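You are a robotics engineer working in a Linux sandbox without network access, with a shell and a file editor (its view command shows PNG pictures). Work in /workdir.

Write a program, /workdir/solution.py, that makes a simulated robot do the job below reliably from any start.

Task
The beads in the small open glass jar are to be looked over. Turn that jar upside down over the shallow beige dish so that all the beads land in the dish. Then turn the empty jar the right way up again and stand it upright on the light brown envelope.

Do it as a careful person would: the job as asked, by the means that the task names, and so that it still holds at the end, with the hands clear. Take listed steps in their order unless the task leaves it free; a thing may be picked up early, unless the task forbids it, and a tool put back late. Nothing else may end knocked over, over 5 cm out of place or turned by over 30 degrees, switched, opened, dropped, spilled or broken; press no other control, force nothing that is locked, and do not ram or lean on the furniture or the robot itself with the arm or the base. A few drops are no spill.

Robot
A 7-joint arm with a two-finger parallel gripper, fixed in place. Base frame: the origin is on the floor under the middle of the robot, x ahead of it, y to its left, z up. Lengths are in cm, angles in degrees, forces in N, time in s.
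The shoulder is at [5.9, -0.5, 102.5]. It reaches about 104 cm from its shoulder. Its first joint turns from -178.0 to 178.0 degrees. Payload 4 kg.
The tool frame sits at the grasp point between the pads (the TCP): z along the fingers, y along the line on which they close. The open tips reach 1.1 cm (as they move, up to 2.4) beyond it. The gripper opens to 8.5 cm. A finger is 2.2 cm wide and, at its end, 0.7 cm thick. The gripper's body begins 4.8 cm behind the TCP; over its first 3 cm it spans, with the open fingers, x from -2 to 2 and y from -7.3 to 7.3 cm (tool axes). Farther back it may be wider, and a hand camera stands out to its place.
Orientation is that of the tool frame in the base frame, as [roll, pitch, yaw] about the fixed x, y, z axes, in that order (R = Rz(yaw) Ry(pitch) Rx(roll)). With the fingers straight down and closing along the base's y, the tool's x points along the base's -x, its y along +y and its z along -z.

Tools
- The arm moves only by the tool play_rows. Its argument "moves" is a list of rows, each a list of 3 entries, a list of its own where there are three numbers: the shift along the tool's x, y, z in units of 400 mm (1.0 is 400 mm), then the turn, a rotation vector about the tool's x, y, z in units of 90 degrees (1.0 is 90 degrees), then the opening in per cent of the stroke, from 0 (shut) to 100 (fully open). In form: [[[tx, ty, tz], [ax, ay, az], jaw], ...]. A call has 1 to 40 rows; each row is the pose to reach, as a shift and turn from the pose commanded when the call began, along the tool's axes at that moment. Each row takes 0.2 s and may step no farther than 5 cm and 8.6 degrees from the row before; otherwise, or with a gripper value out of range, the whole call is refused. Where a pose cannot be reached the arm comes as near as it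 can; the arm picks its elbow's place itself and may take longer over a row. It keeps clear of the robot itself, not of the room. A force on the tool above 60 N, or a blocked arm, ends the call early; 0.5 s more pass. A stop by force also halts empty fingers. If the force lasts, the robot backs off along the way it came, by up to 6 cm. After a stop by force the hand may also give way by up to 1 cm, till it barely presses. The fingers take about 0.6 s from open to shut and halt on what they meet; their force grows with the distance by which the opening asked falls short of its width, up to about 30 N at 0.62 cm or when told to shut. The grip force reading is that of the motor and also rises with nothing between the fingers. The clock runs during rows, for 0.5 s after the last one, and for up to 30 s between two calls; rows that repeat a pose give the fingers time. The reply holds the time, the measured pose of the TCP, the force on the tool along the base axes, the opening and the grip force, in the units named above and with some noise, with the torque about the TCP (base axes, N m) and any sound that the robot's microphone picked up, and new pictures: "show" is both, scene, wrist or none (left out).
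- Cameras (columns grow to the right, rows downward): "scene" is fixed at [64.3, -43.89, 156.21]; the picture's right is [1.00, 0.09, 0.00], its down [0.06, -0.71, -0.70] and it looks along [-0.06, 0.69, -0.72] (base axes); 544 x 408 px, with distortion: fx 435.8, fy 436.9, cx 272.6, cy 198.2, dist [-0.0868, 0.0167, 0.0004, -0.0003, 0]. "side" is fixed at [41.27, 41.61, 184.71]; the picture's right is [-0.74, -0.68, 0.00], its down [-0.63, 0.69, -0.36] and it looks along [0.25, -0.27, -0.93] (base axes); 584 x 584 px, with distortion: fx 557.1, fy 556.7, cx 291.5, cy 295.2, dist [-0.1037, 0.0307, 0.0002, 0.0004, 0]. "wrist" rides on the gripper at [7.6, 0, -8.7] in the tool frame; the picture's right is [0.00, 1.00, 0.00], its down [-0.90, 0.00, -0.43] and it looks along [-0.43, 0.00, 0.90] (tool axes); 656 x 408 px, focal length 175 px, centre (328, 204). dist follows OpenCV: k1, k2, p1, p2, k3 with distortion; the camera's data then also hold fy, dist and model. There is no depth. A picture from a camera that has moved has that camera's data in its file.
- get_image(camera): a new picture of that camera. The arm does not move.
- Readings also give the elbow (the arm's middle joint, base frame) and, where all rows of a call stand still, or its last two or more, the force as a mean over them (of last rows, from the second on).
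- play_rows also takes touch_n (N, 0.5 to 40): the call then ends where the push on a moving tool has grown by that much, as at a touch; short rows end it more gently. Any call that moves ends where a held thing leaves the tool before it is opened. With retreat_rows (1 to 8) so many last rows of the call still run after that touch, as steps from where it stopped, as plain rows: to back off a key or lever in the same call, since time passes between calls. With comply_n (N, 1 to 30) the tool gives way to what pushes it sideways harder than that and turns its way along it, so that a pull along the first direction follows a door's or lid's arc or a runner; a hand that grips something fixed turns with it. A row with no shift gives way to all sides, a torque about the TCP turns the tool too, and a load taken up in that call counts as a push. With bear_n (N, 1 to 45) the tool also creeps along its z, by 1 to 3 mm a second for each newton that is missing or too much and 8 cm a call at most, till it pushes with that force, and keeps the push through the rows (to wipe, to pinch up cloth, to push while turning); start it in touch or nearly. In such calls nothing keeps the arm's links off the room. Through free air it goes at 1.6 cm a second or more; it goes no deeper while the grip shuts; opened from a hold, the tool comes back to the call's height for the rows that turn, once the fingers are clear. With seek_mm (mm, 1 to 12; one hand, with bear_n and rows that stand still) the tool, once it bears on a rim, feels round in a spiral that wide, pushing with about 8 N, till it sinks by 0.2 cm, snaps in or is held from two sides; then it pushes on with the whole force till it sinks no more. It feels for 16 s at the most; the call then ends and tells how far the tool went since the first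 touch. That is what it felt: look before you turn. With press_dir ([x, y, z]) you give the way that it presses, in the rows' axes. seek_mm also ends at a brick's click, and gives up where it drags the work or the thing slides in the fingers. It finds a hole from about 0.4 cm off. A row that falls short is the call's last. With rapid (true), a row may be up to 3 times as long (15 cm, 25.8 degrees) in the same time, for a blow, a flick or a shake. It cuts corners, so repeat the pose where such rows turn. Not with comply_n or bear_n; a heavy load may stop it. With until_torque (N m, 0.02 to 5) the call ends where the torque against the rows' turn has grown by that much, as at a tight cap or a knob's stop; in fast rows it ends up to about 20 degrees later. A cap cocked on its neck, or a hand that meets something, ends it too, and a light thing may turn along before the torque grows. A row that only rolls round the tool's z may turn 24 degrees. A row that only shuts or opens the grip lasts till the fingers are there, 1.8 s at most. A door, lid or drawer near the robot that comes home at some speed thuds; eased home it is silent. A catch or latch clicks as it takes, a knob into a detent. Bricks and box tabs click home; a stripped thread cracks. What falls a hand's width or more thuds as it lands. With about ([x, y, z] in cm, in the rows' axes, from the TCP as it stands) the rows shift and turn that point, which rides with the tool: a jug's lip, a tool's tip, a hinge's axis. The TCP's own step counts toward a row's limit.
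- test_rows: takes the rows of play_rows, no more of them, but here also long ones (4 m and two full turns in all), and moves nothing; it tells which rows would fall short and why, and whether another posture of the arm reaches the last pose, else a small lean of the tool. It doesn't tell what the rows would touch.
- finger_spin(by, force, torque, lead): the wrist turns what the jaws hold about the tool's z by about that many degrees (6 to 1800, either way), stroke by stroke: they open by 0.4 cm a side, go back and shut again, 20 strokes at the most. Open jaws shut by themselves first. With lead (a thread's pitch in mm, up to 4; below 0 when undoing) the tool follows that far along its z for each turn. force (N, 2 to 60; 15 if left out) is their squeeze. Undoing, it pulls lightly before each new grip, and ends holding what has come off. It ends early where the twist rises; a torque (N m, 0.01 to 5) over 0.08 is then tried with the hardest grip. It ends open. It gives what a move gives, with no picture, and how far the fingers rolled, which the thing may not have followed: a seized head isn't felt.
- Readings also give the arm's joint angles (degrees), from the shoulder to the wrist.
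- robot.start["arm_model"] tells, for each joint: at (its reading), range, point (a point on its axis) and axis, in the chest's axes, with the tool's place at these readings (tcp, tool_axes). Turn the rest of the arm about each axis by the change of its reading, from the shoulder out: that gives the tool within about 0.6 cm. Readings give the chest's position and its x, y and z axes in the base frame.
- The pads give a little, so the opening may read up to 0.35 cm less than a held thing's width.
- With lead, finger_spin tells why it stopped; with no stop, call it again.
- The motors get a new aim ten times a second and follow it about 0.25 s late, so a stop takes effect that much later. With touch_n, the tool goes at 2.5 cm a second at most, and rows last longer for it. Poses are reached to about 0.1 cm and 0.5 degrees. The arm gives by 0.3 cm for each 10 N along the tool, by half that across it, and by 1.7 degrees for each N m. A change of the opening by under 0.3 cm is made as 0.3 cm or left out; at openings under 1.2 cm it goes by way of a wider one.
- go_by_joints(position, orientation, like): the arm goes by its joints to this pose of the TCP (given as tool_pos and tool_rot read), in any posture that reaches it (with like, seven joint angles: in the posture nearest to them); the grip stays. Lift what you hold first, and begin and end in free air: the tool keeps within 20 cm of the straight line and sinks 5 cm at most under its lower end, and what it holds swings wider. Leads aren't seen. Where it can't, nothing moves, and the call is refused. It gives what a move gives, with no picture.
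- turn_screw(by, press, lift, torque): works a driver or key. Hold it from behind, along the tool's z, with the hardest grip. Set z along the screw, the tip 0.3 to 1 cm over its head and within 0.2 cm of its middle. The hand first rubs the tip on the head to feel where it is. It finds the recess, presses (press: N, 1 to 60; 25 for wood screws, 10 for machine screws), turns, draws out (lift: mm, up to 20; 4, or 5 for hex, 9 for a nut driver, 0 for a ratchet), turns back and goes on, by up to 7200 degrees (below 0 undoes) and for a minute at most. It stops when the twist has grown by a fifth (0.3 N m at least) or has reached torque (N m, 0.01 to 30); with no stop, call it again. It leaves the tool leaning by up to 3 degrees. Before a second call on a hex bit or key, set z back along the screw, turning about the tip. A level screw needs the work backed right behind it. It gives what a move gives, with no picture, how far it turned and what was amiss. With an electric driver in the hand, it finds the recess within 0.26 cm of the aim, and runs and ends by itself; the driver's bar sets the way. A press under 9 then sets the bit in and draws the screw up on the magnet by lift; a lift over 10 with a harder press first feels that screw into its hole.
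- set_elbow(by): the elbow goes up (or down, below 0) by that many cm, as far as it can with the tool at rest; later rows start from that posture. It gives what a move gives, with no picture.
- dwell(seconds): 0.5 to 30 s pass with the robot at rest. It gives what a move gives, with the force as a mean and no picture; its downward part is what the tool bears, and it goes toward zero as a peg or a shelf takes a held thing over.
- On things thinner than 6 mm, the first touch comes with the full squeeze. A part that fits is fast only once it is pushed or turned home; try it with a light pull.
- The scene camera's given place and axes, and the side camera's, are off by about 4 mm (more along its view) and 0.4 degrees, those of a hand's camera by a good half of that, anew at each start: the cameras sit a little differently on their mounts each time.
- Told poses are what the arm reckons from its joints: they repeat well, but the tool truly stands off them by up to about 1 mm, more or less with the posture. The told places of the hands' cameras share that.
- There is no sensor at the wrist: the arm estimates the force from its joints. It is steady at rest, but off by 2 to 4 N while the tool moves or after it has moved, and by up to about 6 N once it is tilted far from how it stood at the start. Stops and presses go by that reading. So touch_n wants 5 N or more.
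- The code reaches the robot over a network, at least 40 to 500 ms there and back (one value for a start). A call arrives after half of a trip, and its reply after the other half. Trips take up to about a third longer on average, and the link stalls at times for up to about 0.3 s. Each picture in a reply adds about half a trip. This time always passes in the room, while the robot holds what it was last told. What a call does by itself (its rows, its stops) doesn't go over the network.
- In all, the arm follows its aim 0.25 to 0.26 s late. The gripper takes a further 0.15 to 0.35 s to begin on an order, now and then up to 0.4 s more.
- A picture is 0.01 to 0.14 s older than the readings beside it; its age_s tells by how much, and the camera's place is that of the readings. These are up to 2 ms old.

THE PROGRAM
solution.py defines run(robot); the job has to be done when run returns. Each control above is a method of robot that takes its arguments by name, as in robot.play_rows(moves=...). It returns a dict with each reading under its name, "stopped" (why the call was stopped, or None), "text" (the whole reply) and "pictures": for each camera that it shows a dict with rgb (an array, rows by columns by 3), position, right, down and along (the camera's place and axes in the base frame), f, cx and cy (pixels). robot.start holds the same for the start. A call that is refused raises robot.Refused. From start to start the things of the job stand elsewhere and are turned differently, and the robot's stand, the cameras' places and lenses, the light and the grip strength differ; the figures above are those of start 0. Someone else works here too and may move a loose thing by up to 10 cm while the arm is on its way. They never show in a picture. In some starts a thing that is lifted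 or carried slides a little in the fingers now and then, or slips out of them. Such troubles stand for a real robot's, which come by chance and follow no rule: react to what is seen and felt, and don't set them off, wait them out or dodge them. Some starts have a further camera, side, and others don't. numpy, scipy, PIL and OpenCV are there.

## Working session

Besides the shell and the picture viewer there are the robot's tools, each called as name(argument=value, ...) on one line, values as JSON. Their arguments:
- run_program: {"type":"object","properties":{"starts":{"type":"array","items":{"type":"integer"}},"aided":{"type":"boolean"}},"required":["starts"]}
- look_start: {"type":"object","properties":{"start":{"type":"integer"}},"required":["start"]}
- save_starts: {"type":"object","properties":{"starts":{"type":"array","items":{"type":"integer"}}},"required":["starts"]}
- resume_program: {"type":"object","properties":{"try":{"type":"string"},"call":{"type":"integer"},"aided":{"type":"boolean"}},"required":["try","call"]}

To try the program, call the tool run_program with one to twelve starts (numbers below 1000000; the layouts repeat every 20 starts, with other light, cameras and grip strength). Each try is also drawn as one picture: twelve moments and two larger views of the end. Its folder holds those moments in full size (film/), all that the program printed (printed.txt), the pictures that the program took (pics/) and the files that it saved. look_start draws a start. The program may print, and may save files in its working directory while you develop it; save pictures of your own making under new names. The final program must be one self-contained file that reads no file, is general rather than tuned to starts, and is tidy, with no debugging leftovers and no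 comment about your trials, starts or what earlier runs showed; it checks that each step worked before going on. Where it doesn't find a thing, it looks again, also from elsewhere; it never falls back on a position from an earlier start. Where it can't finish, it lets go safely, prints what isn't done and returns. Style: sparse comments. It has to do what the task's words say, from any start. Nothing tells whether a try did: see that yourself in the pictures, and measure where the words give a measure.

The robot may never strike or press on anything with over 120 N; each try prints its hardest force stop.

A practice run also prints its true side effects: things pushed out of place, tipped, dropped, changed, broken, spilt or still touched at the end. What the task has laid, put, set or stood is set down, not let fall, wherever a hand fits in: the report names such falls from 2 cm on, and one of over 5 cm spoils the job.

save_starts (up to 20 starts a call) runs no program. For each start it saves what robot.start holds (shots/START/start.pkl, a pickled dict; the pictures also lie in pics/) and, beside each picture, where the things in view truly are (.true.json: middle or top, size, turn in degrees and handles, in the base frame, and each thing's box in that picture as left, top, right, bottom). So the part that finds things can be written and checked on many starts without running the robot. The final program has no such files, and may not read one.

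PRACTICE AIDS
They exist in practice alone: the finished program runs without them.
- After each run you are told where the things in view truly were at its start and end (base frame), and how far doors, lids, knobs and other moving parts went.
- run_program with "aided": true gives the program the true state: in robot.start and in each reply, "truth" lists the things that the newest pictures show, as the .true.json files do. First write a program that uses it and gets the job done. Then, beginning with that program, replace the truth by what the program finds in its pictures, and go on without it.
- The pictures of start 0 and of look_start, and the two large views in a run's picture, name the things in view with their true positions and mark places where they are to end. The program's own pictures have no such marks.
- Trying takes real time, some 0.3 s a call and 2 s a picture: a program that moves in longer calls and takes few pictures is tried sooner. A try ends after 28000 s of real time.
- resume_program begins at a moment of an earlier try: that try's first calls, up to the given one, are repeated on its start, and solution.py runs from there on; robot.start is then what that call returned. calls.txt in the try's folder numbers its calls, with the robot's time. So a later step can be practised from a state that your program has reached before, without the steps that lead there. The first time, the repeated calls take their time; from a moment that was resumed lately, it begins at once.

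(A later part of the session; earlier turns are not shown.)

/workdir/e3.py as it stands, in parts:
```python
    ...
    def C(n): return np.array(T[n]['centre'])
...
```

run_program(starts=[1,2,3,4,5,6,7,8,9,10], aided=true)

```text
start 1: the program ran to its end; ended at 22 s after 9 calls; force stops 0; side effects: bead jar is still touched; picture: runs/004_start1/film.png
truly, at the start (base frame, cm): bead jar middle [61.0, 5.7, 83.1], turned -37.0 degrees; scrap dish middle [52.1, -4.7, 81.5], turned 76.0 degrees; kraft envelope middle [51.2, 24.1, 80.0], turned -78.0 degrees
truly, at the end (base frame, cm): bead jar middle [54.5, 3.7, 83.6], turned -59.0 degrees; scrap dish middle [52.1, -4.7, 81.5], turned 76.0 degrees; kraft envelope middle [51.2, 24.1, 80.0], turned -78.0 degrees; bent tweezers middle [82.7, -1.7, 81.0], turned 7.0 degrees; tweezers leg middle [82.3, -1.1, 80.7], turned to -0.0 degrees (shut 0.0, open 4.0); slim acorn mask middle [79.7, 16.8, 80.2], turned -80.0 degrees; round acorn mask middle [80.9, 15.1, 80.2], turned -80.0 degrees; beech leaf mask middle [83.4, 13.2, 80.2], turned -80.0 degrees; leaf card middle [83.0, 16.1, 80.2], turned -80.0 degrees; birch leaf mask middle [84.0, 17.2, 80.2], turned -80.0 degrees; woodgrain stamp middle [87.0, -6.8, 80.4], turned -87.0 degrees; maple leaf mask middle [87.6, 14.8, 80.2], turned -80.0 degrees; round magnet middle [86.0, 30.4, 81.0], turned 90.0 degrees
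truly, parts that move: tweezers leg turns from 0 (shut) to 4 (open) degrees: -0 at the start, -0 to -0 on the way, -0 at the end; clear press lid turns from 0 (shut) to 180 (open) degrees: -0 at the start, -0 to -0 on the way, -0 at the end
STOP stopped in row 5: the held thing left the tool; the commanded pose is now the measured one

start 2: the program ran to its end; ended at 62 s after 25 calls; force stops 0; side effects: none; picture: runs/004_start2/film.png
truly, at the start (base frame, cm): bead jar middle [53.3, -1.0, 83.1], turned -135.0 degrees; scrap dish middle [67.8, 1.7, 81.5], turned 120.0 degrees; kraft envelope middle [63.5, 26.1, 80.0], turned 147.0 degrees
truly, at the end (base frame, cm): bead jar middle [63.6, 26.2, 83.2], turned -88.0 degrees; scrap dish middle [67.9, 1.6, 81.5], turned 117.0 degrees; kraft envelope middle [63.5, 26.1, 80.0], turned 147.0 degrees; big acorn mask middle [82.2, 17.5, 80.2], turned -80.0 degrees; slim acorn mask middle [84.7, 16.8, 80.2], turned -80.0 degrees; round acorn mask middle [85.9, 15.1, 80.2], turned -80.0 degrees; round magnet middle [91.0, 30.4, 81.0], turned 90.0 degrees; leaf card middle [88.0, 16.1, 80.2], turned -80.0 degrees; birch leaf mask middle [89.0, 17.2, 80.2], turned -80.0 degrees; beech leaf mask middle [88.4, 13.2, 80.2], turned -80.0 degrees; clear press lid middle [94.5, 36.4, 81.4], turned to -0.0 degrees (shut 0.0, open 180.0); stamp press middle [94.5, 35.7, 80.9], turned -86.0 degrees; maple leaf mask middle [92.6, 14.8, 80.2], turned -80.0 degrees; rust card base middle [86.5, 57.5, 80.0], turned -93.0 degrees; round magnet middle [98.1, 40.5, 81.0], turned -90.0 degrees
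truly, parts that move: tweezers leg turns from 0 (shut) to 4 (open) degrees: -0 at the start, -0 to -0 on the way, -0 at the end; clear press lid turns from 0 (shut) to 180 (open) degrees: -0 at the start, -0 to -0 on the way, -0 at the end
STOP stopped in row 10: the force on the tool changed by as much as was asked; the commanded pose now lies on the row's line, as far along as the tool got

start 3: the program ran to its end; ended at 74 s after 25 calls; force stops 0; side effects: none; picture: runs/004_start3/film.png
truly, at the start (base frame, cm): bead jar middle [69.8, -0.1, 83.1], turned 104.0 degrees; scrap dish middle [63.9, -15.2, 81.5], turned -148.0 degrees; kraft envelope middle [67.1, 31.7, 80.0], turned 162.0 degrees
truly, at the end (base frame, cm): bead jar middle [67.2, 31.6, 83.2], turned 141.0 degrees; scrap dish middle [63.9, -15.2, 81.5], turned -148.0 degrees; kraft envelope middle [67.1, 31.7, 80.0], turned 162.0 degrees; big acorn mask middle [87.2, 22.5, 80.2], turned -80.0 degrees; slim acorn mask middle [89.7, 21.8, 80.2], turned -80.0 degrees; round acorn mask middle [90.9, 20.1, 80.2], turned -80.0 degrees; round magnet middle [96.0, 35.4, 81.0], turned 90.0 degrees; leaf card middle [93.0, 21.1, 80.2], turned -80.0 degrees; birch leaf mask middle [94.0, 22.2, 80.2], turned -80.0 degrees; beech leaf mask middle [93.4, 18.2, 80.2], turned -80.0 degrees; clear press lid middle [99.5, 41.4, 81.4], turned to -0.0 degrees (shut 0.0, open 180.0); stamp press middle [99.5, 40.7, 80.9], turned -86.0 degrees; maple leaf mask middle [97.6, 19.8, 80.2], turned -80.0 degrees; rust card base middle [91.5, 62.5, 80.0], turned -93.0 degrees
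truly, parts that move: tweezers leg turns from 0 (shut) to 4 (open) degrees: -0 at the start, -0 to -0 on the way, -0 at the end; clear press lid turns from 0 (shut) to 180 (open) degrees: -0 at the start, -0 to -0 on the way, -0 at the end
STOP stopped in row 10: the force on the tool changed by as much as was asked; the commanded pose now lies on the row's line, as far along as the tool got

start 4: the program ran to its end; ended at 61 s after 25 calls; force stops 0; side effects: none; picture: runs/004_start4/film.png
truly, at the start (base frame, cm): bead jar middle [67.6, 10.9, 83.1], turned 10.0 degrees; scrap dish middle [54.1, -11.2, 81.5], turned 91.0 degrees; kraft envelope middle [61.6, 38.2, 80.0], turned -65.0 degrees
truly, at the end (base frame, cm): bead jar middle [61.6, 38.2, 83.2], turned 41.0 degrees; scrap dish middle [54.1, -11.2, 81.5], turned 91.0 degrees; kraft envelope middle [61.6, 38.2, 80.0], turned -65.0 degrees; round magnet middle [91.0, 35.4, 81.0], turned 90.0 degrees; leaf card middle [88.0, 21.1, 80.2], turned -80.0 degrees; rust card base middle [86.5, 62.5, 80.0], turned -93.0 degrees; birch leaf mask middle [89.0, 22.2, 80.2], turned -80.0 degrees; clear press lid middle [94.5, 41.4, 81.4], turned to -0.0 degrees (shut 0.0, open 180.0); stamp press middle [94.5, 40.7, 80.9], turned -86.0 degrees; beech leaf mask middle [88.4, 18.2, 80.2], turned -80.0 degrees
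truly, parts that move: tweezers leg turns from 0 (shut) to 4 (open) degrees: -0 at the start, -0 to -0 on the way, -0 at the end; clear press lid turns from 0 (shut) to 180 (open) degrees: -0 at the start, -0 to -0 on the way, -0 at the end
STOP stopped in row 10: the force on the tool changed by as much as was asked; the commanded pose now lies on the row's line, as far along as the tool got

start 5: the program ran to its end; ended at 63 s after 25 calls; force stops 0; side effects: none; picture: runs/004_start5/film.png
truly, at the start (base frame, cm): bead jar middle [53.6, 16.2, 83.1], turned -135.0 degrees; scrap dish middle [57.4, -9.5, 81.5], turned 135.0 degrees; kraft envelope middle [56.2, 36.5, 80.0], turned 109.0 degrees
truly, at the end (base frame, cm): bead jar middle [56.2, 36.4, 83.2], turned -102.0 degrees; scrap dish middle [57.4, -9.5, 81.5], turned 135.0 degrees; kraft envelope middle [56.2, 36.5, 80.0], turned 109.0 degrees; big acorn mask middle [82.2, 27.5, 80.2], turned -80.0 degrees; slim acorn mask middle [84.7, 26.8, 80.2], turned -80.0 degrees; round acorn mask middle [85.9, 25.1, 80.2], turned -80.0 degrees; leaf card middle [88.0, 26.1, 80.2], turned -80.0 degrees; round magnet middle [91.0, 40.4, 81.0], turned 90.0 degrees; birch leaf mask middle [89.0, 27.2, 80.2], turned -80.0 degrees
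truly, parts that move: tweezers leg turns from 0 (shut) to 4 (open) degrees: -0 at the start, -0 to -0 on the way, -0 at the end; clear press lid turns from 0 (shut) to 180 (open) degrees: -0 at the start, -0 to -0 on the way, -0 at the end
STOP stopped in row 10: the force on the tool changed by as much as was asked; the commanded pose now lies on the row's line, as far along as the tool got

start 6: the program ran to its end; ended at 72 s after 25 calls; force stops 0; side effects: none; picture: runs/004_start6/film.png
truly, at the start (base frame, cm): bead jar middle [61.6, 20.2, 83.1], turned 23.0 degrees; scrap dish middle [79.2, -15.9, 81.5], turned -4.0 degrees; kraft envelope middle [71.8, 49.9, 80.0], turned 34.0 degrees
truly, at the end (base frame, cm): bead jar middle [71.8, 49.9, 83.2], turned 68.0 degrees; scrap dish middle [79.2, -15.9, 81.5], turned -4.0 degrees; kraft envelope middle [71.8, 49.9, 80.0], turned 34.0 degrees; rust card base middle [91.5, 62.5, 80.0], turned -93.0 degrees; round magnet middle [96.0, 35.4, 81.0], turned 90.0 degrees; big acorn mask middle [87.2, 22.5, 80.2], turned -80.0 degrees; clear press lid middle [99.5, 41.4, 81.4], turned to -0.0 degrees (shut 0.0, open 180.0); stamp press middle [99.5, 40.7, 80.9], turned -86.0 degrees; bone folder middle [92.6, 71.2, 80.3], turned -2.0 degrees; round magnet middle [103.1, 45.5, 81.0], turned -90.0 degrees; round acorn mask middle [90.9, 20.1, 80.2], turned -80.0 degrees; birch leaf mask middle [94.0, 22.2, 80.2], turned -80.0 degrees; leaf card middle [93.0, 21.1, 80.2], turned -80.0 degrees
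truly, parts that move: tweezers leg turns from 0 (shut) to 4 (open) degrees: -0 at the start, -0 to -0 on the way, -0 at the end; clear press lid turns from 0 (shut) to 180 (open) degrees: -0 at the start, -0 to -0 on the way, -0 at the end
STOP stopped in row 10: the force on the tool changed by as much as was asked; the commanded pose now lies on the row's line, as far along as the tool got

start 7: the program ran to its end; ended at 60 s after 25 calls; force stops 0; side effects: none; picture: runs/004_start7/film.png
truly, at the start (base frame, cm): bead jar middle [64.2, 8.7, 83.1], turned 125.0 degrees; scrap dish middle [66.7, -12.1, 81.5], turned 121.0 degrees; kraft envelope middle [61.4, 26.4, 80.0], turned 66.0 degrees
truly, at the end (base frame, cm): bead jar middle [61.4, 26.3, 83.2], turned 145.0 degrees; scrap dish middle [66.7, -12.1, 81.5], turned 121.0 degrees; kraft envelope middle [61.4, 26.4, 80.0], turned 66.0 degrees; big acorn mask middle [77.2, 22.5, 80.2], turned -80.0 degrees; round acorn mask middle [80.9, 20.1, 80.2], turned -80.0 degrees; leaf card middle [83.0, 21.1, 80.2], turned -80.0 degrees; birch leaf mask middle [84.0, 22.2, 80.2], turned -80.0 degrees; round magnet middle [86.0, 35.4, 81.0], turned 90.0 degrees; beech leaf mask middle [83.4, 18.2, 80.2], turned -80.0 degrees; maple leaf mask middle [87.6, 19.8, 80.2], turned -80.0 degrees; clear press lid middle [89.5, 41.4, 81.4], turned to -0.0 degrees (shut 0.0, open 180.0); stamp press middle [89.5, 40.7, 80.9], turned -86.0 degrees; tweezers leg middle [82.3, 3.9, 80.7], turned to -0.0 degrees (shut 0.0, open 4.0); bent tweezers middle [82.7, 3.3, 81.0], turned 7.0 degrees; round magnet middle [93.1, 45.5, 81.0], turned -90.0 degrees; rust card base middle [81.5,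 62.5, 80.0], turned -93.0 degrees
truly, parts that move: tweezers leg turns from 0 (shut) to 4 (open) degrees: -0 at the start, -0 to -0 on the way, -0 at the end; clear press lid turns from 0 (shut) to 180 (open) degrees: -0 at the start, -0 to -0 on the way, -0 at the end
STOP stopped in row 10: the force on the tool changed by as much as was asked; the commanded pose now lies on the row's line, as far along as the tool got

start 8: the program ran to its end; ended at 69 s after 25 calls; force stops 0; side effects: none; picture: runs/004_start8/film.png
truly, at the start (base frame, cm): bead jar middle [57.0, 15.7, 83.1], turned 2.0 degrees; scrap dish middle [77.9, -14.1, 81.5], turned 86.0 degrees; kraft envelope middle [73.3, 28.2, 80.0], turned -161.0 degrees
truly, at the end (base frame, cm): bead jar middle [73.3, 28.3, 83.2], turned 33.0 degrees; scrap dish middle [77.9, -14.1, 81.5], turned 86.0 degrees; kraft envelope middle [73.3, 28.2, 80.0], turned -161.0 degrees; big acorn mask middle [87.2, 22.5, 80.2], turned -80.0 degrees; slim acorn mask middle [89.7, 21.8, 80.2], turned -80.0 degrees; round acorn mask middle [90.9, 20.1, 80.2], turned -80.0 degrees; leaf card middle [93.0, 21.1, 80.2], turned -80.0 degrees; birch leaf mask middle [94.0, 22.2, 80.2], turned -80.0 degrees; round magnet middle [96.0, 35.4, 81.0], turned 90.0 degrees; beech leaf mask middle [93.4, 18.2, 80.2], turned -80.0 degrees; maple leaf mask middle [97.6, 19.8, 80.2], turned -80.0 degrees; clear press lid middle [99.5, 41.4, 81.4], turned to -0.0 degrees (shut 0.0, open 180.0); stamp press middle [99.5, 40.7, 80.9], turned -86.0 degrees; tweezers leg middle [92.3, 3.9, 80.7], turned to -0.0 degrees (shut 0.0, open 4.0); bent tweezers middle [92.7, 3.3, 81.0], turned 7.0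 degrees; round magnet middle [103.1, 45.5, 81.0], turned -90.0 degrees
truly, parts that move: tweezers leg turns from 0 (shut) to 4 (open) degrees: -0 at the start, -0 to -0 on the way, -0 at the end; clear press lid turns from 0 (shut) to 180 (open) degrees: -0 at the start, -0 to -0 on the way, -0 at the end
STOP stopped in row 10: the force on the tool changed by as much as was asked; the commanded pose now lies on the row's line, as far along as the tool got

start 9: the program ran to its end; ended at 71 s after 25 calls; force stops 0; side effects: none; picture: runs/004_start9/film.png
truly, at the start (base frame, cm): bead jar middle [73.6, 24.1, 83.1], turned -21.0 degrees; scrap dish middle [55.2, 3.6, 81.5], turned -127.0 degrees; kraft envelope middle [66.5, 41.5, 80.0], turned -109.0 degrees
truly, at the end (base frame, cm): bead jar middle [66.4, 41.5, 83.2], turned 2.0 degrees; scrap dish middle [55.2, 3.6, 81.5], turned -127.0 degrees; kraft envelope middle [66.5, 41.5, 80.0], turned -109.0 degrees; big acorn mask middle [82.2, 22.5, 80.2], turned -80.0 degrees; round magnet middle [91.0, 35.4, 81.0], turned 90.0 degrees; rust card base middle [86.5, 62.5, 80.0], turned -93.0 degrees; clear press lid middle [94.5, 41.4, 81.4], turned to -0.0 degrees (shut 0.0, open 180.0); round acorn mask middle [85.9, 20.1, 80.2], turned -80.0 degrees; stamp press middle [94.5, 40.7, 80.9], turned -86.0 degrees; leaf card middle [88.0, 21.1, 80.2], turned -80.0 degrees; birch leaf mask middle [89.0, 22.2, 80.2], turned -80.0 degrees; beech leaf mask middle [88.4, 18.2, 80.2], turned -80.0 degrees; round magnet middle [98.1, 45.5, 81.0], turned -90.0 degrees; bone folder middle [87.6, 71.2, 80.3], turned -2.0 degrees; maple leaf mask middle [92.6, 19.8, 80.2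], turned -80.0 degrees
truly, parts that move: clear press lid turns from 0 (shut) to 180 (open) degrees: -0 at the start, -0 to -0 on the way, -0 at the end; tweezers leg turns from 0 (shut) to 4 (open) degrees: -0 at the start, -0 to -0 on the way, -0 at the end
STOP stopped in row 10: the force on the tool changed by as much as was asked; the commanded pose now lies on the row's line, as far along as the tool got

start 10: the program ran to its end; ended at 66 s after 25 calls; force stops 0; side effects: none; picture: runs/004_start10/film.png
truly, at the start (base frame, cm): bead jar middle [58.4, 33.1, 83.1], turned 166.0 degrees; scrap dish middle [66.1, -1.7, 81.5], turned 52.0 degrees; kraft envelope middle [67.8, 48.2, 80.0], turned -76.0 degrees
truly, at the end (base frame, cm): bead jar middle [67.9, 48.1, 83.2], turned -169.0 degrees; scrap dish middle [66.1, -1.7, 81.5], turned 52.0 degrees; kraft envelope middle [67.8, 48.2, 80.0], turned -76.0 degrees; rust card base middle [91.5, 62.5, 80.0], turned -93.0 degrees; big acorn mask middle [87.2, 22.5, 80.2], turned -80.0 degrees; round magnet middle [96.0, 35.4, 81.0], turned 90.0 degrees; clear press lid middle [99.5, 41.4, 81.4], turned to -0.0 degrees (shut 0.0, open 180.0); stamp press middle [99.5, 40.8, 80.9], turned -86.0 degrees; bone folder middle [92.6, 71.2, 80.3], turned -2.0 degrees
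truly, parts that move: clear press lid turns from 0 (shut) to 180 (open) degrees: -0 at the start, -0 to -0 on the way, -0 at the end; tweezers leg turns from 0 (shut) to 4 (open) degrees: -0 at the start, -0 to -0 on the way, -0 at the end
STOP stopped in row 10: the force on the tool changed by as much as was asked; the commanded pose now lies on the row's line, as far along as the tool got
```

```bash
cd /workdir; cat runs/004_start1/notes.txt | cut -c1-260; echo; cat runs/004_start2/notes.txt | cut -c1-190; for i in 3 4 5 6 7 8 9 10; do echo $i $(grep -E '^(grip|lift|over|th100|th180|back20|env) ' runs/004_start$i/notes.txt | sed -E 's/.* ih (\[[^]]*\]).*/\1/') $(grep -E '^th180' runs/004_start$i/notes.txt | cut -d' ' -f6-14); done; grep -h -o "\['.*" runs/004_start*/notes.txt | cut -c1-100 | sort | uniq -c
```

```text
start 0.0 [35.78, -11.64, 116.29] [-15, 1, 6, 84, 0, 95, -158] ez 144.59 w 8.51 0.1 jar [61.0, 5.7, 83.1] 0 ih [-25.2  17.3  33.2] dish [52.1, -4.7, 81.5] env [51.2, 24.1] [] None
survey 7.4 [43.99, 17.06, 107.06] [12, 1, -22, 107, 18, 52, -43] ez 144.6 w 8.51 0.0 jar [61.0, 5.7, 83.1] 0 ih [ 5.1 11.4 28.9] dish [52.1, -4.7, 81.5] env [51.2, 24.1] ['mean force: [4.06, -0.14, -0.07]'] None
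pre0 10.5 [57.84, 11.7, 93.59] [50, 52, 10, 88, 60, 80, -139] ez 128.1 w 8.51 0.1 jar [61.0, 5.7, 83.1] 0 ih [-7.5  0.  10. ] dish [52.1, -4.7, 81.5] env [51.2, 24.1] [] None
pre1 11.9 [57.78, 11.84, 85.61] [50, 61, 10, 87, 60, 75, -146] ez 122.61 w 8.51 0.0 jar [61.0, 5.7, 83.1] 0 ih [-0.   0.1  7.4] dish [52.1, -4.7, 81.5] env [51.2, 24.1] [] None
at 13.6 [60.8, 5.87, 83.07] [44, 63, 12, 90, 65, 69, -149] ez 121.32 w 8.51 0.1 jar [61.0, 5.7, 83.1] 0 ih [ 0.1 -0.1  0.2] dish [52.1, -4.7, 81.5] env [51.2, 24.1] [] None
grip 15.4 [60.79, 5.91, 83.11] [45, 63, 12, 90, 65, 68, -149] ez 121.41 w 5.11 41.7 jar [60.9, 5.6, 83.2] 0 ih [0.2 0.  0.3] dish [52.1, -4.7, 81.5] env [51.2, 24.1] ['mean force: [1.72, -1.84, -0.07]'] None
lift 17.1 [60.94, 6.05, 87.5] [45, 58, 12, 91, 64, 70, -145] ez 124.6 w 4.09 0.0 jar [61.0, 5.8, 83.1] 0 ih [-4.   0.1  1.7] dish [52.1, -4.7, 81.5] env [51.2, 24.1] ['stopped in row 5: the held thing left the tool; the commanded pose is now the measured one']
over 20.2 [53.46, 2.13, 87.23] [23, 36, 2, 100, 38, 54, -138] ez 136.51 w 3.6 42.8 jar [54.6, 3.6, 83.6] 25 ih [-3.1 -0.6  2.5] dish [52.1, -4.7, 81.5] env [51.2, 24.1] [] None
final 22.0 [53.36, 2.16, 87.26] [23, 36, 2, 100, 38, 54, -138] ez 136.52 w 3.6 42.8 jar [54.5, 3.7, 83.6] 25 ih [-3.2 -0.6  2.5] dish [52.1, -4.7, 81.5] env [51.2, 24.1] ['mean force: [7.74, -3.09, 21.63]'] None

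start 0.0 [38.62, -24.91, 112.88] [-18, 14, 26, 77, -6, 91, -136] ez 143.29 w 8.53 0.1 jar [53.3, -1.0, 83.1] 0 ih [-14.5  23.9  29.8] dish [67.8, 1.7, 81.5] env [63.5, 26.1] [] None
survey 6.4 [43.99, 16.97, 106.99] [22, 0, -12, 107, 18, 52, -43] ez 144.61 w 8.53 0.0 jar [53.3, -1.0, 83.1] 0 ih [-1.9 17.9 25.6] dish [67.8, 1.7, 81.5] env [63.5, 26.1] ['mean force: [0.4,
pre0 9.7 [51.72, 5.77, 93.59] [52, 51, 17, 93, 48, 81, -141] ez 128.69 w 8.53 0.0 jar [53.3, -1.0, 83.1] 0 ih [-7.4  0.1 10.2] dish [67.8, 1.7, 81.5] env [63.5, 26.1] [] None
pre1 11.2 [51.57, 5.66, 85.54] [52, 61, 17, 92, 47, 76, -147] ez 122.79 w 8.53 0.0 jar [53.3, -1.0, 83.1] 0 ih [-0.  -0.1  7.3] dish [67.8, 1.7, 81.5] env [63.5, 26.1] [] None
at 13.0 [53.21, -0.72, 83.17] [46, 62, 19, 97, 52, 67, -151] ez 122.01 w 8.53 0.0 jar [53.3, -1.0, 83.1] 0 ih [ 0.  -0.   0.3] dish [67.8, 1.7, 81.5] env [63.5, 26.1] [] None
grip 15.1 [53.2, -0.68, 83.2] [46, 62, 19, 97, 52, 67, -151] ez 122.01 w 5.16 30.1 jar [53.4, -1.0, 83.1] 0 ih [ 0.  -0.1  0.4] dish [67.8, 1.7, 81.5] env [63.5, 26.1] ['mean force: [0.91, 1
lift 16.9 [53.23, -0.82, 87.44] [47, 57, 20, 98, 52, 69, -147] ez 125.3 w 5.16 30.7 jar [53.4, -1.1, 87.4] 0 ih [ 0.1 -0.1  0.3] dish [67.8, 1.7, 81.5] env [63.5, 26.1] [] None
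over 20.1 [67.59, 8.59, 85.95] [25, 49, 4, 76, 37, 56, -123] ez 129.99 w 5.16 30.2 jar [67.8, 8.4, 85.7] 40 ih [ 0.1 -0.1  0.4] dish [67.9, 1.6, 81.5] env [63.5, 26.1] [] None
th75 23.2 [67.65, 6.62, 86.88] [-8, 43, -19, 83, 13, 40, -97] ez 133.6 w 5.16 30.2 jar [67.8, 6.6, 86.5] 75 ih [ 0.1 -0.   0.4] dish [67.9, 1.6, 81.5] env [63.5, 26.1] [] None
elbow 24.7 [67.64, 6.63, 86.85] [-3, 42, -12, 84, 5, 39, -91] ez 133.99 w 5.16 30.4 jar [67.8, 6.7, 86.5] 75 ih [-0.  -0.1  0.4] dish [67.9, 1.6, 81.5] env [63.5, 26.1] ['out of reach, appro
th100 26.9 [67.77, 5.6, 86.77] [-28, 50, -32, 82, -12, 41, -70] ez 129.61 w 5.16 30.1 jar [67.9, 5.8, 86.4] 100 ih [ 0.  -0.   0.4] dish [67.9, 1.6, 81.5] env [63.5, 26.1] [] None
th120 30.3 [67.75, 4.54, 87.19] [-41, 62, -43, 78, -21, 48, -59] ez 122.39 w 5.16 29.8 jar [67.9, 4.8, 86.9] 120 ih [ 0.1 -0.   0.4] dish [67.9, 1.6, 81.5] env [63.5, 26.1] [] None
th135 33.2 [67.76, 3.57, 87.55] [-46, 73, -49, 73, -24, 56, -55] ez 115.2 w 5.16 29.4 jar [67.9, 3.9, 87.3] 135 ih [ 0.1 -0.   0.4] dish [67.9, 1.6, 81.5] env [63.5, 26.1] [] None
th150 36.0 [67.76, 2.62, 89.18] [-48, 82, -53, 67, -28, 65, -53] ez 109.0 w 5.16 29.7 jar [67.9, 3.0, 89.0] 150 ih [ 0.1 -0.   0.4] dish [67.9, 1.6, 81.5] env [63.5, 26.1] [] None
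th165 38.1 [67.77, 1.64, 91.84] [-50, 89, -57, 63, -34, 72, -53] ez 103.5 w 5.13 30.2 jar [67.9, 2.0, 91.8] 165 ih [ 0.1 -0.   0.4] dish [67.9, 1.6, 81.5] env [63.5, 26.1] [] None
th180 39.9 [67.82, 0.89, 97.37] [-50, 94, -63, 63, -40, 76, -55] ez 99.9 w 5.13 30.3 jar [68.0, 1.3, 97.4] 180 ih [ 0.1 -0.1  0.4] dish [67.9, 1.6, 81.5] env [63.5, 26.1] [] None
back65 45.3 [67.67, 6.2, 86.9] [6, 41, -4, 83, 14, 42, -100] ez 134.1 w 5.13 29.8 jar [67.8, 6.2, 86.6] 65 ih [-0.  -0.   0.3] dish [67.9, 1.6, 81.5] env [63.5, 26.1] [] None
back20 48.1 [67.74, 5.77, 87.27] [38, 57, 21, 73, 38, 62, -122] ez 125.3 w 5.13 29.4 jar [67.9, 5.5, 87.1] 20 ih [ 0.1 -0.1  0.3] dish [67.9, 1.6, 81.5] env [63.5, 26.1] [] None
env0 50.8 [55.32, 31.35, 88.14] [76, 60, 23, 88, 60, 62, -138] ez 123.31 w 5.13 29.1 jar [55.6, 31.3, 88.2] 0 ih [ 0.1 -0.1  0.2] dish [67.9, 1.6, 81.5] env [63.5, 26.1] [] None
env 52.5 [63.33, 26.26, 86.28] [68, 63, 27, 88, 65, 52, -139] ez 121.6 w 5.13 29.6 jar [63.7, 26.2, 86.3] 0 ih [ 0.1 -0.2  0.3] dish [67.9, 1.6, 81.5] env [63.5, 26.1] [] None
down 55.6 [63.24, 26.29, 83.23] [68, 67, 27, 87, 65, 52, -142] ez 118.88 w 5.13 29.3 jar [63.6, 26.2, 83.2] 0 ih [ 0.1 -0.1  0.3] dish [67.9, 1.6, 81.5] env [63.5, 26.1] ["stopped in row 10:
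away 58.6 [56.94, 30.37, 86.06] [74, 62, 25, 88, 60, 59, -140] ez 121.7 w 8.53 0.1 jar [63.6, 26.2, 83.2] 0 ih [-0.  -0.1  8.4] dish [67.9, 1.6, 81.5] env [63.5, 26.1] [] None
end 60.2 [56.92, 30.3, 96.0] [75, 51, 25, 89, 60, 63, -130] ez 128.69 w 8.53 0.1 jar [63.6, 26.2, 83.2] 0 ih [-9.2 -0.2 11.8] dish [67.9, 1.6, 81.5] env [63.5, 26.1] [] None
final 62.1 [56.95, 30.29, 96.02] [75, 51, 25, 89, 60, 63, -130] ez 128.6 w 8.53 0.1 jar [63.6, 26.2, 83.2] 0 ih [-9.3 -0.2 11.8] dish [67.9, 1.6, 81.5] env [63.5, 26.1] ['mean force: [-1.66,
3 [0. 0. 0.3] [ 0.1 -0. 0.3] [ 0.1 -0.1 0.3] [ 0.1 -0.1 0.2] [ 0.1 -0. 0.3] [ 0.1 -0. 0.3] [ 0.1 -0. 0.3] [-65, 88, -49, 66, -52, 84, -49] ez 104.31
4 [-0.1 -0.1 0.5] [ 0. -0. 0.3] [-0. 0. 0.4] [-0.1 -0.1 0.5] [ 0. -0.1 0.5] [-0.1 -0. 0.4] [-0. -0.1 0.4] [-71, 83, -45, 82, -48, 86, -42] ez 107.9
5 [0.1 0.1 0.4] [0. 0.2 0.4] [0.1 0.1 0.4] [ 0.1 -0. 0.2] [ 0. -0.1 0.2] [0.1 0. 0.4] [0.1 0.1 0.3] [-71, 94, -63, 76, -33, 78, -55] ez 100.5
6 [0. 0.1 0.4] [0.1 0. 0.4] [0.1 0.1 0.4] [0.1 0.1 0.3] [ 0.1 -0.1 0.3] [0. 0. 0.4] [0.2 0.1 0.3] [-52, 95, -60, 46, -52, 71, -54] ez 99.2
7 [0. 0. 0.4] [ 0.1 -0. 0.3] [ 0.1 -0. 0.4] [0. 0.1 0.4] [0. 0.1 0.4] [0.1 0. 0.4] [0.1 0. 0.3] [-63, 94, -63, 63, -40, 77, -55] ez 100.11
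8 [0.1 0. 0.3] [ 0.1 -0. 0.3] [ 0.1 -0. 0.4] [0.2 0. 0.3] [0.2 0. 0.2] [0.1 0. 0.3] [ 0.1 -0.1 0.3] [-55, 101, -77, 48, -33, 66, -60] ez 95.2
9 [ 0.1 -0. 0.3] [ 0. -0. 0.3] [0.1 0. 0.3] [ 0.1 -0. 0.3] [ 0.1 -0.1 0.2] [ 0.1 -0. 0.3] [-0. -0. 0.2] [-53, 83, -44, 82, -49, 87, -41] ez 107.9
10 [-0.1 -0. 0.3] [0. 0. 0.3] [-0. -0. 0.3] [-0.1 0. 0.3] [-0. 0. 0.4] [-0. -0. 0.3] [0. 0. 0.3] [-55, 95, -64, 65, -37, 77, -56] ez 99.59
      1 ['mean force: [-0.03, -2.2, -4.75]'] None
      1 ['mean force: [-0.5, 0.05, 0.12]'] None
      1 ['mean force: [-0.8, 0.25, -1.13]'] None
      1 ['mean force: [-0.86, 3.46, -1.85]'] None
      1 ['mean force: [-0.93, 0.04, -0.73]'] None
      1 ['mean force: [-0.99, 0.21, 0.7]'] None
      1 ['mean force: [-1.14, -0.03, -0.49]'] None
      1 ['mean force: [-1.36, -2.3, -4.41]'] None
      1 ['mean force: [-1.61, -0.19, 0.29]'] None
      1 ['mean force: [-1.66, -0.31, 1.13]'] None
      1 ['mean force: [-1.86, -0.51, -0.9]'] None
      1 ['mean force: [-2.14, -0.37, 0.54]'] None
      1 ['mean force: [-2.83, 0.42, -1.63]'] None
      1 ['mean force: [0.06, -0.13, -0.6]'] None
      1 ['mean force: [0.4, 0.3, 1.29]'] None
      1 ['mean force: [0.48, -0.75, -0.16]'] None
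      1 ['mean force: [0.52, 0.57, -3.12]'] None
      1 ['mean force: [0.82, 2.86, -1.82]'] None
      1 ['mean force: [0.91, 1.83, 1.48]'] None
      1 ['mean force: [0.92, -1.52, -1.25]'] None
      1 ['mean force: [0.93, 0.58, -1.18]'] None
      1 ['mean force: [1.13, -1.55, 0.23]'] None
      1 ['mean force: [1.42, -0.2, -2.07]'] None
      1 ['mean force: [1.52, 2.48, 0.99]'] None
      1 ['mean force: [1.55, 3.26, 0.41]'] None
      1 ['mean force: [1.59, -1.17, -2.84]'] None
      1 ['mean force: [1.72, -1.84, -0.07]'] None
      1 ['mean force: [1.83, 3.02, 0.17]'] None
      1 ['mean force: [4.06, -0.14, -0.07]'] None
      1 ['mean force: [7.74, -3.09, 21.63]'] None
      9 ['out of reach, approached as far as the arm can: row 1'] None
      1 ['stopped in row 5: the held thing left the tool; the commanded pose is now the measured one'] stopp
```

View /workdir/runs/004_start1/film.png

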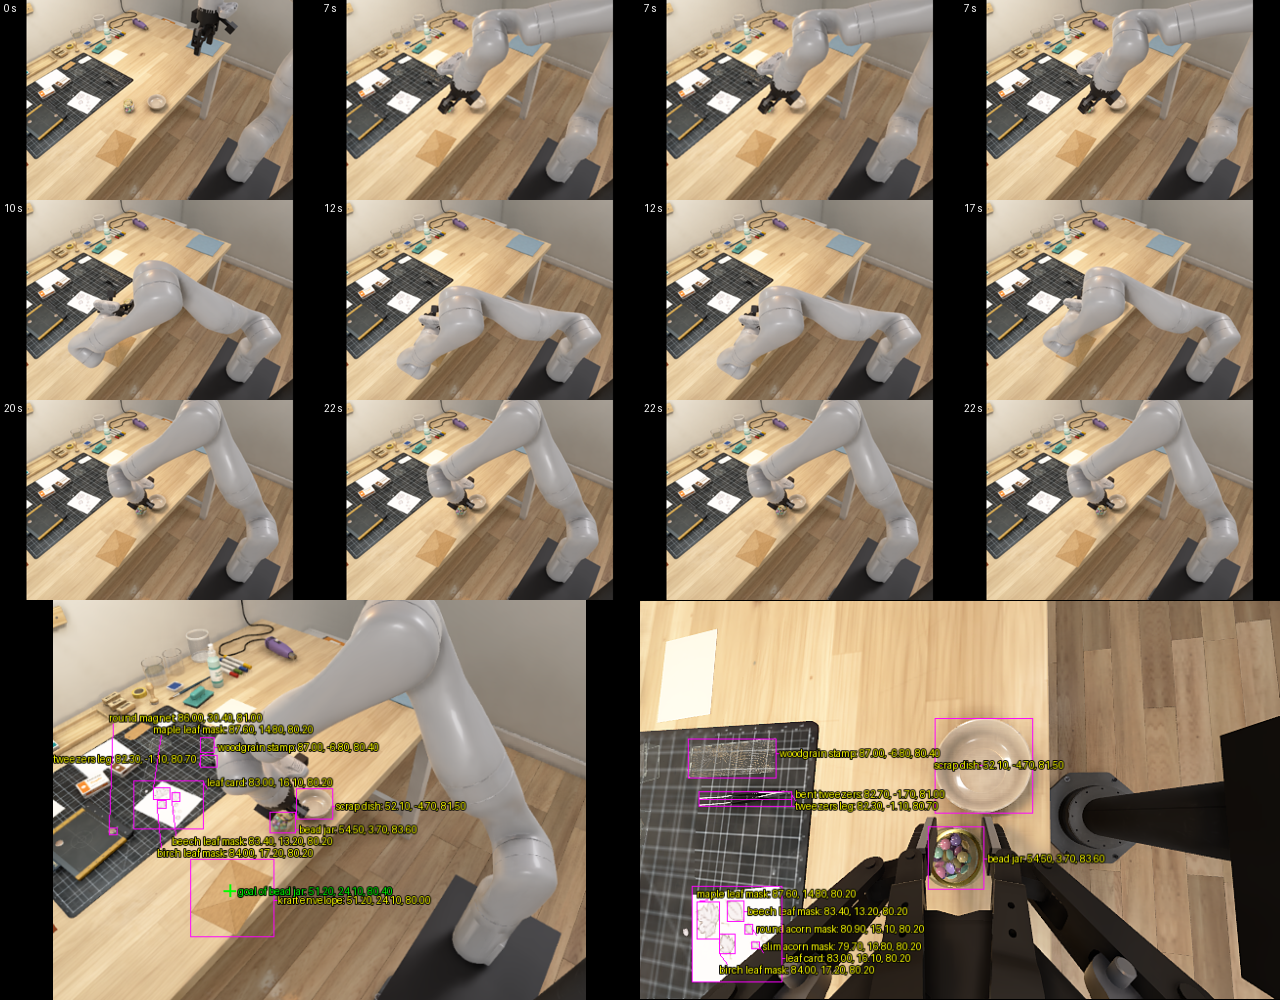

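```bash
cd /workdir; cat > g4.py <<'E'
from lib import *
import sys
tag=sys.argv[1]; g=[]
for i in sys.argv[2:]:
    L=pickle.load(open(f'runs/{i}/log.pkl','rb'))
    for t,cam,r,p,ro in L:
        if t==tag: g.append(r['pictures']['wrist']['rgb'][:330,:,::-1]); break
while len(g)%2: g.append(g[0]*0)
cv2.imwrite('v/w.jpg',np.vstack([np.hstack(g[j:j+2]) for j in range(0,len(g),2)]),[1,88])
E
python3 g4.py survey 004_start{1,3,4,6,8,9}
```

```text
(no output)
```

View /workdir/v/w.jpg

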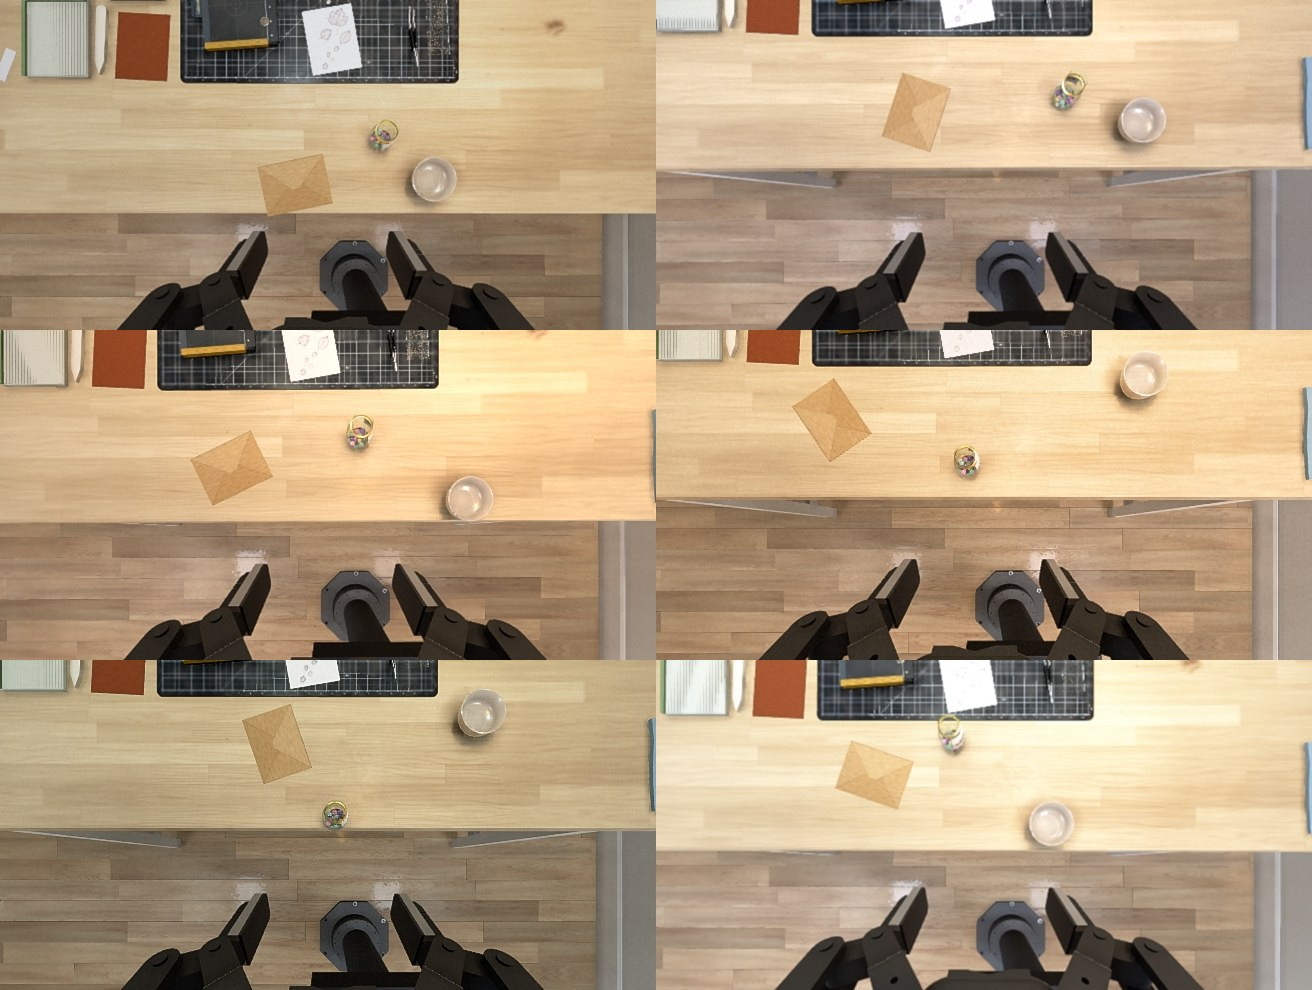

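```bash
cd /workdir; cat > g5.py <<'E'
from lib import *
import sys
g=[]
for i,tags in (('004_start9',('pre1','over','th100','th180','env0','away')),('004_start8',('pre1','over','th100','th180','env0','away'))):
    L=pickle.load(open(f'runs/{i}/log.pkl','rb'))
    A=[];B=[];C=[]
    for t,cam,r,p,ro in L:
        if t in tags:
            im=r['pictures']['wrist']['rgb'][50:320,193:463]; l=np.log(cv2.GaussianBlur(im.astype(np.float32),(0,0),0.7)+8)
            S=(l[...,0]+l[...,1])/2-l[...,2]; T=l[...,1]-(l[...,0]*0.6+0.4*l[...,2])
            A.append(im[...,::-1]); B.append(cv2.cvtColor(np.clip(S*200+30,0,255).astype(np.uint8),8)); C.append(cv2.cvtColor(np.clip(T*500+128,0,255).astype(np.uint8),8))
    g+=[np.hstack(A),np.hstack(B),np.hstack(C)]
cv2.imwrite('v/w.jpg',np.vstack(g),[1,88])
E
python3 g5.py
```

```text
(no output)
```

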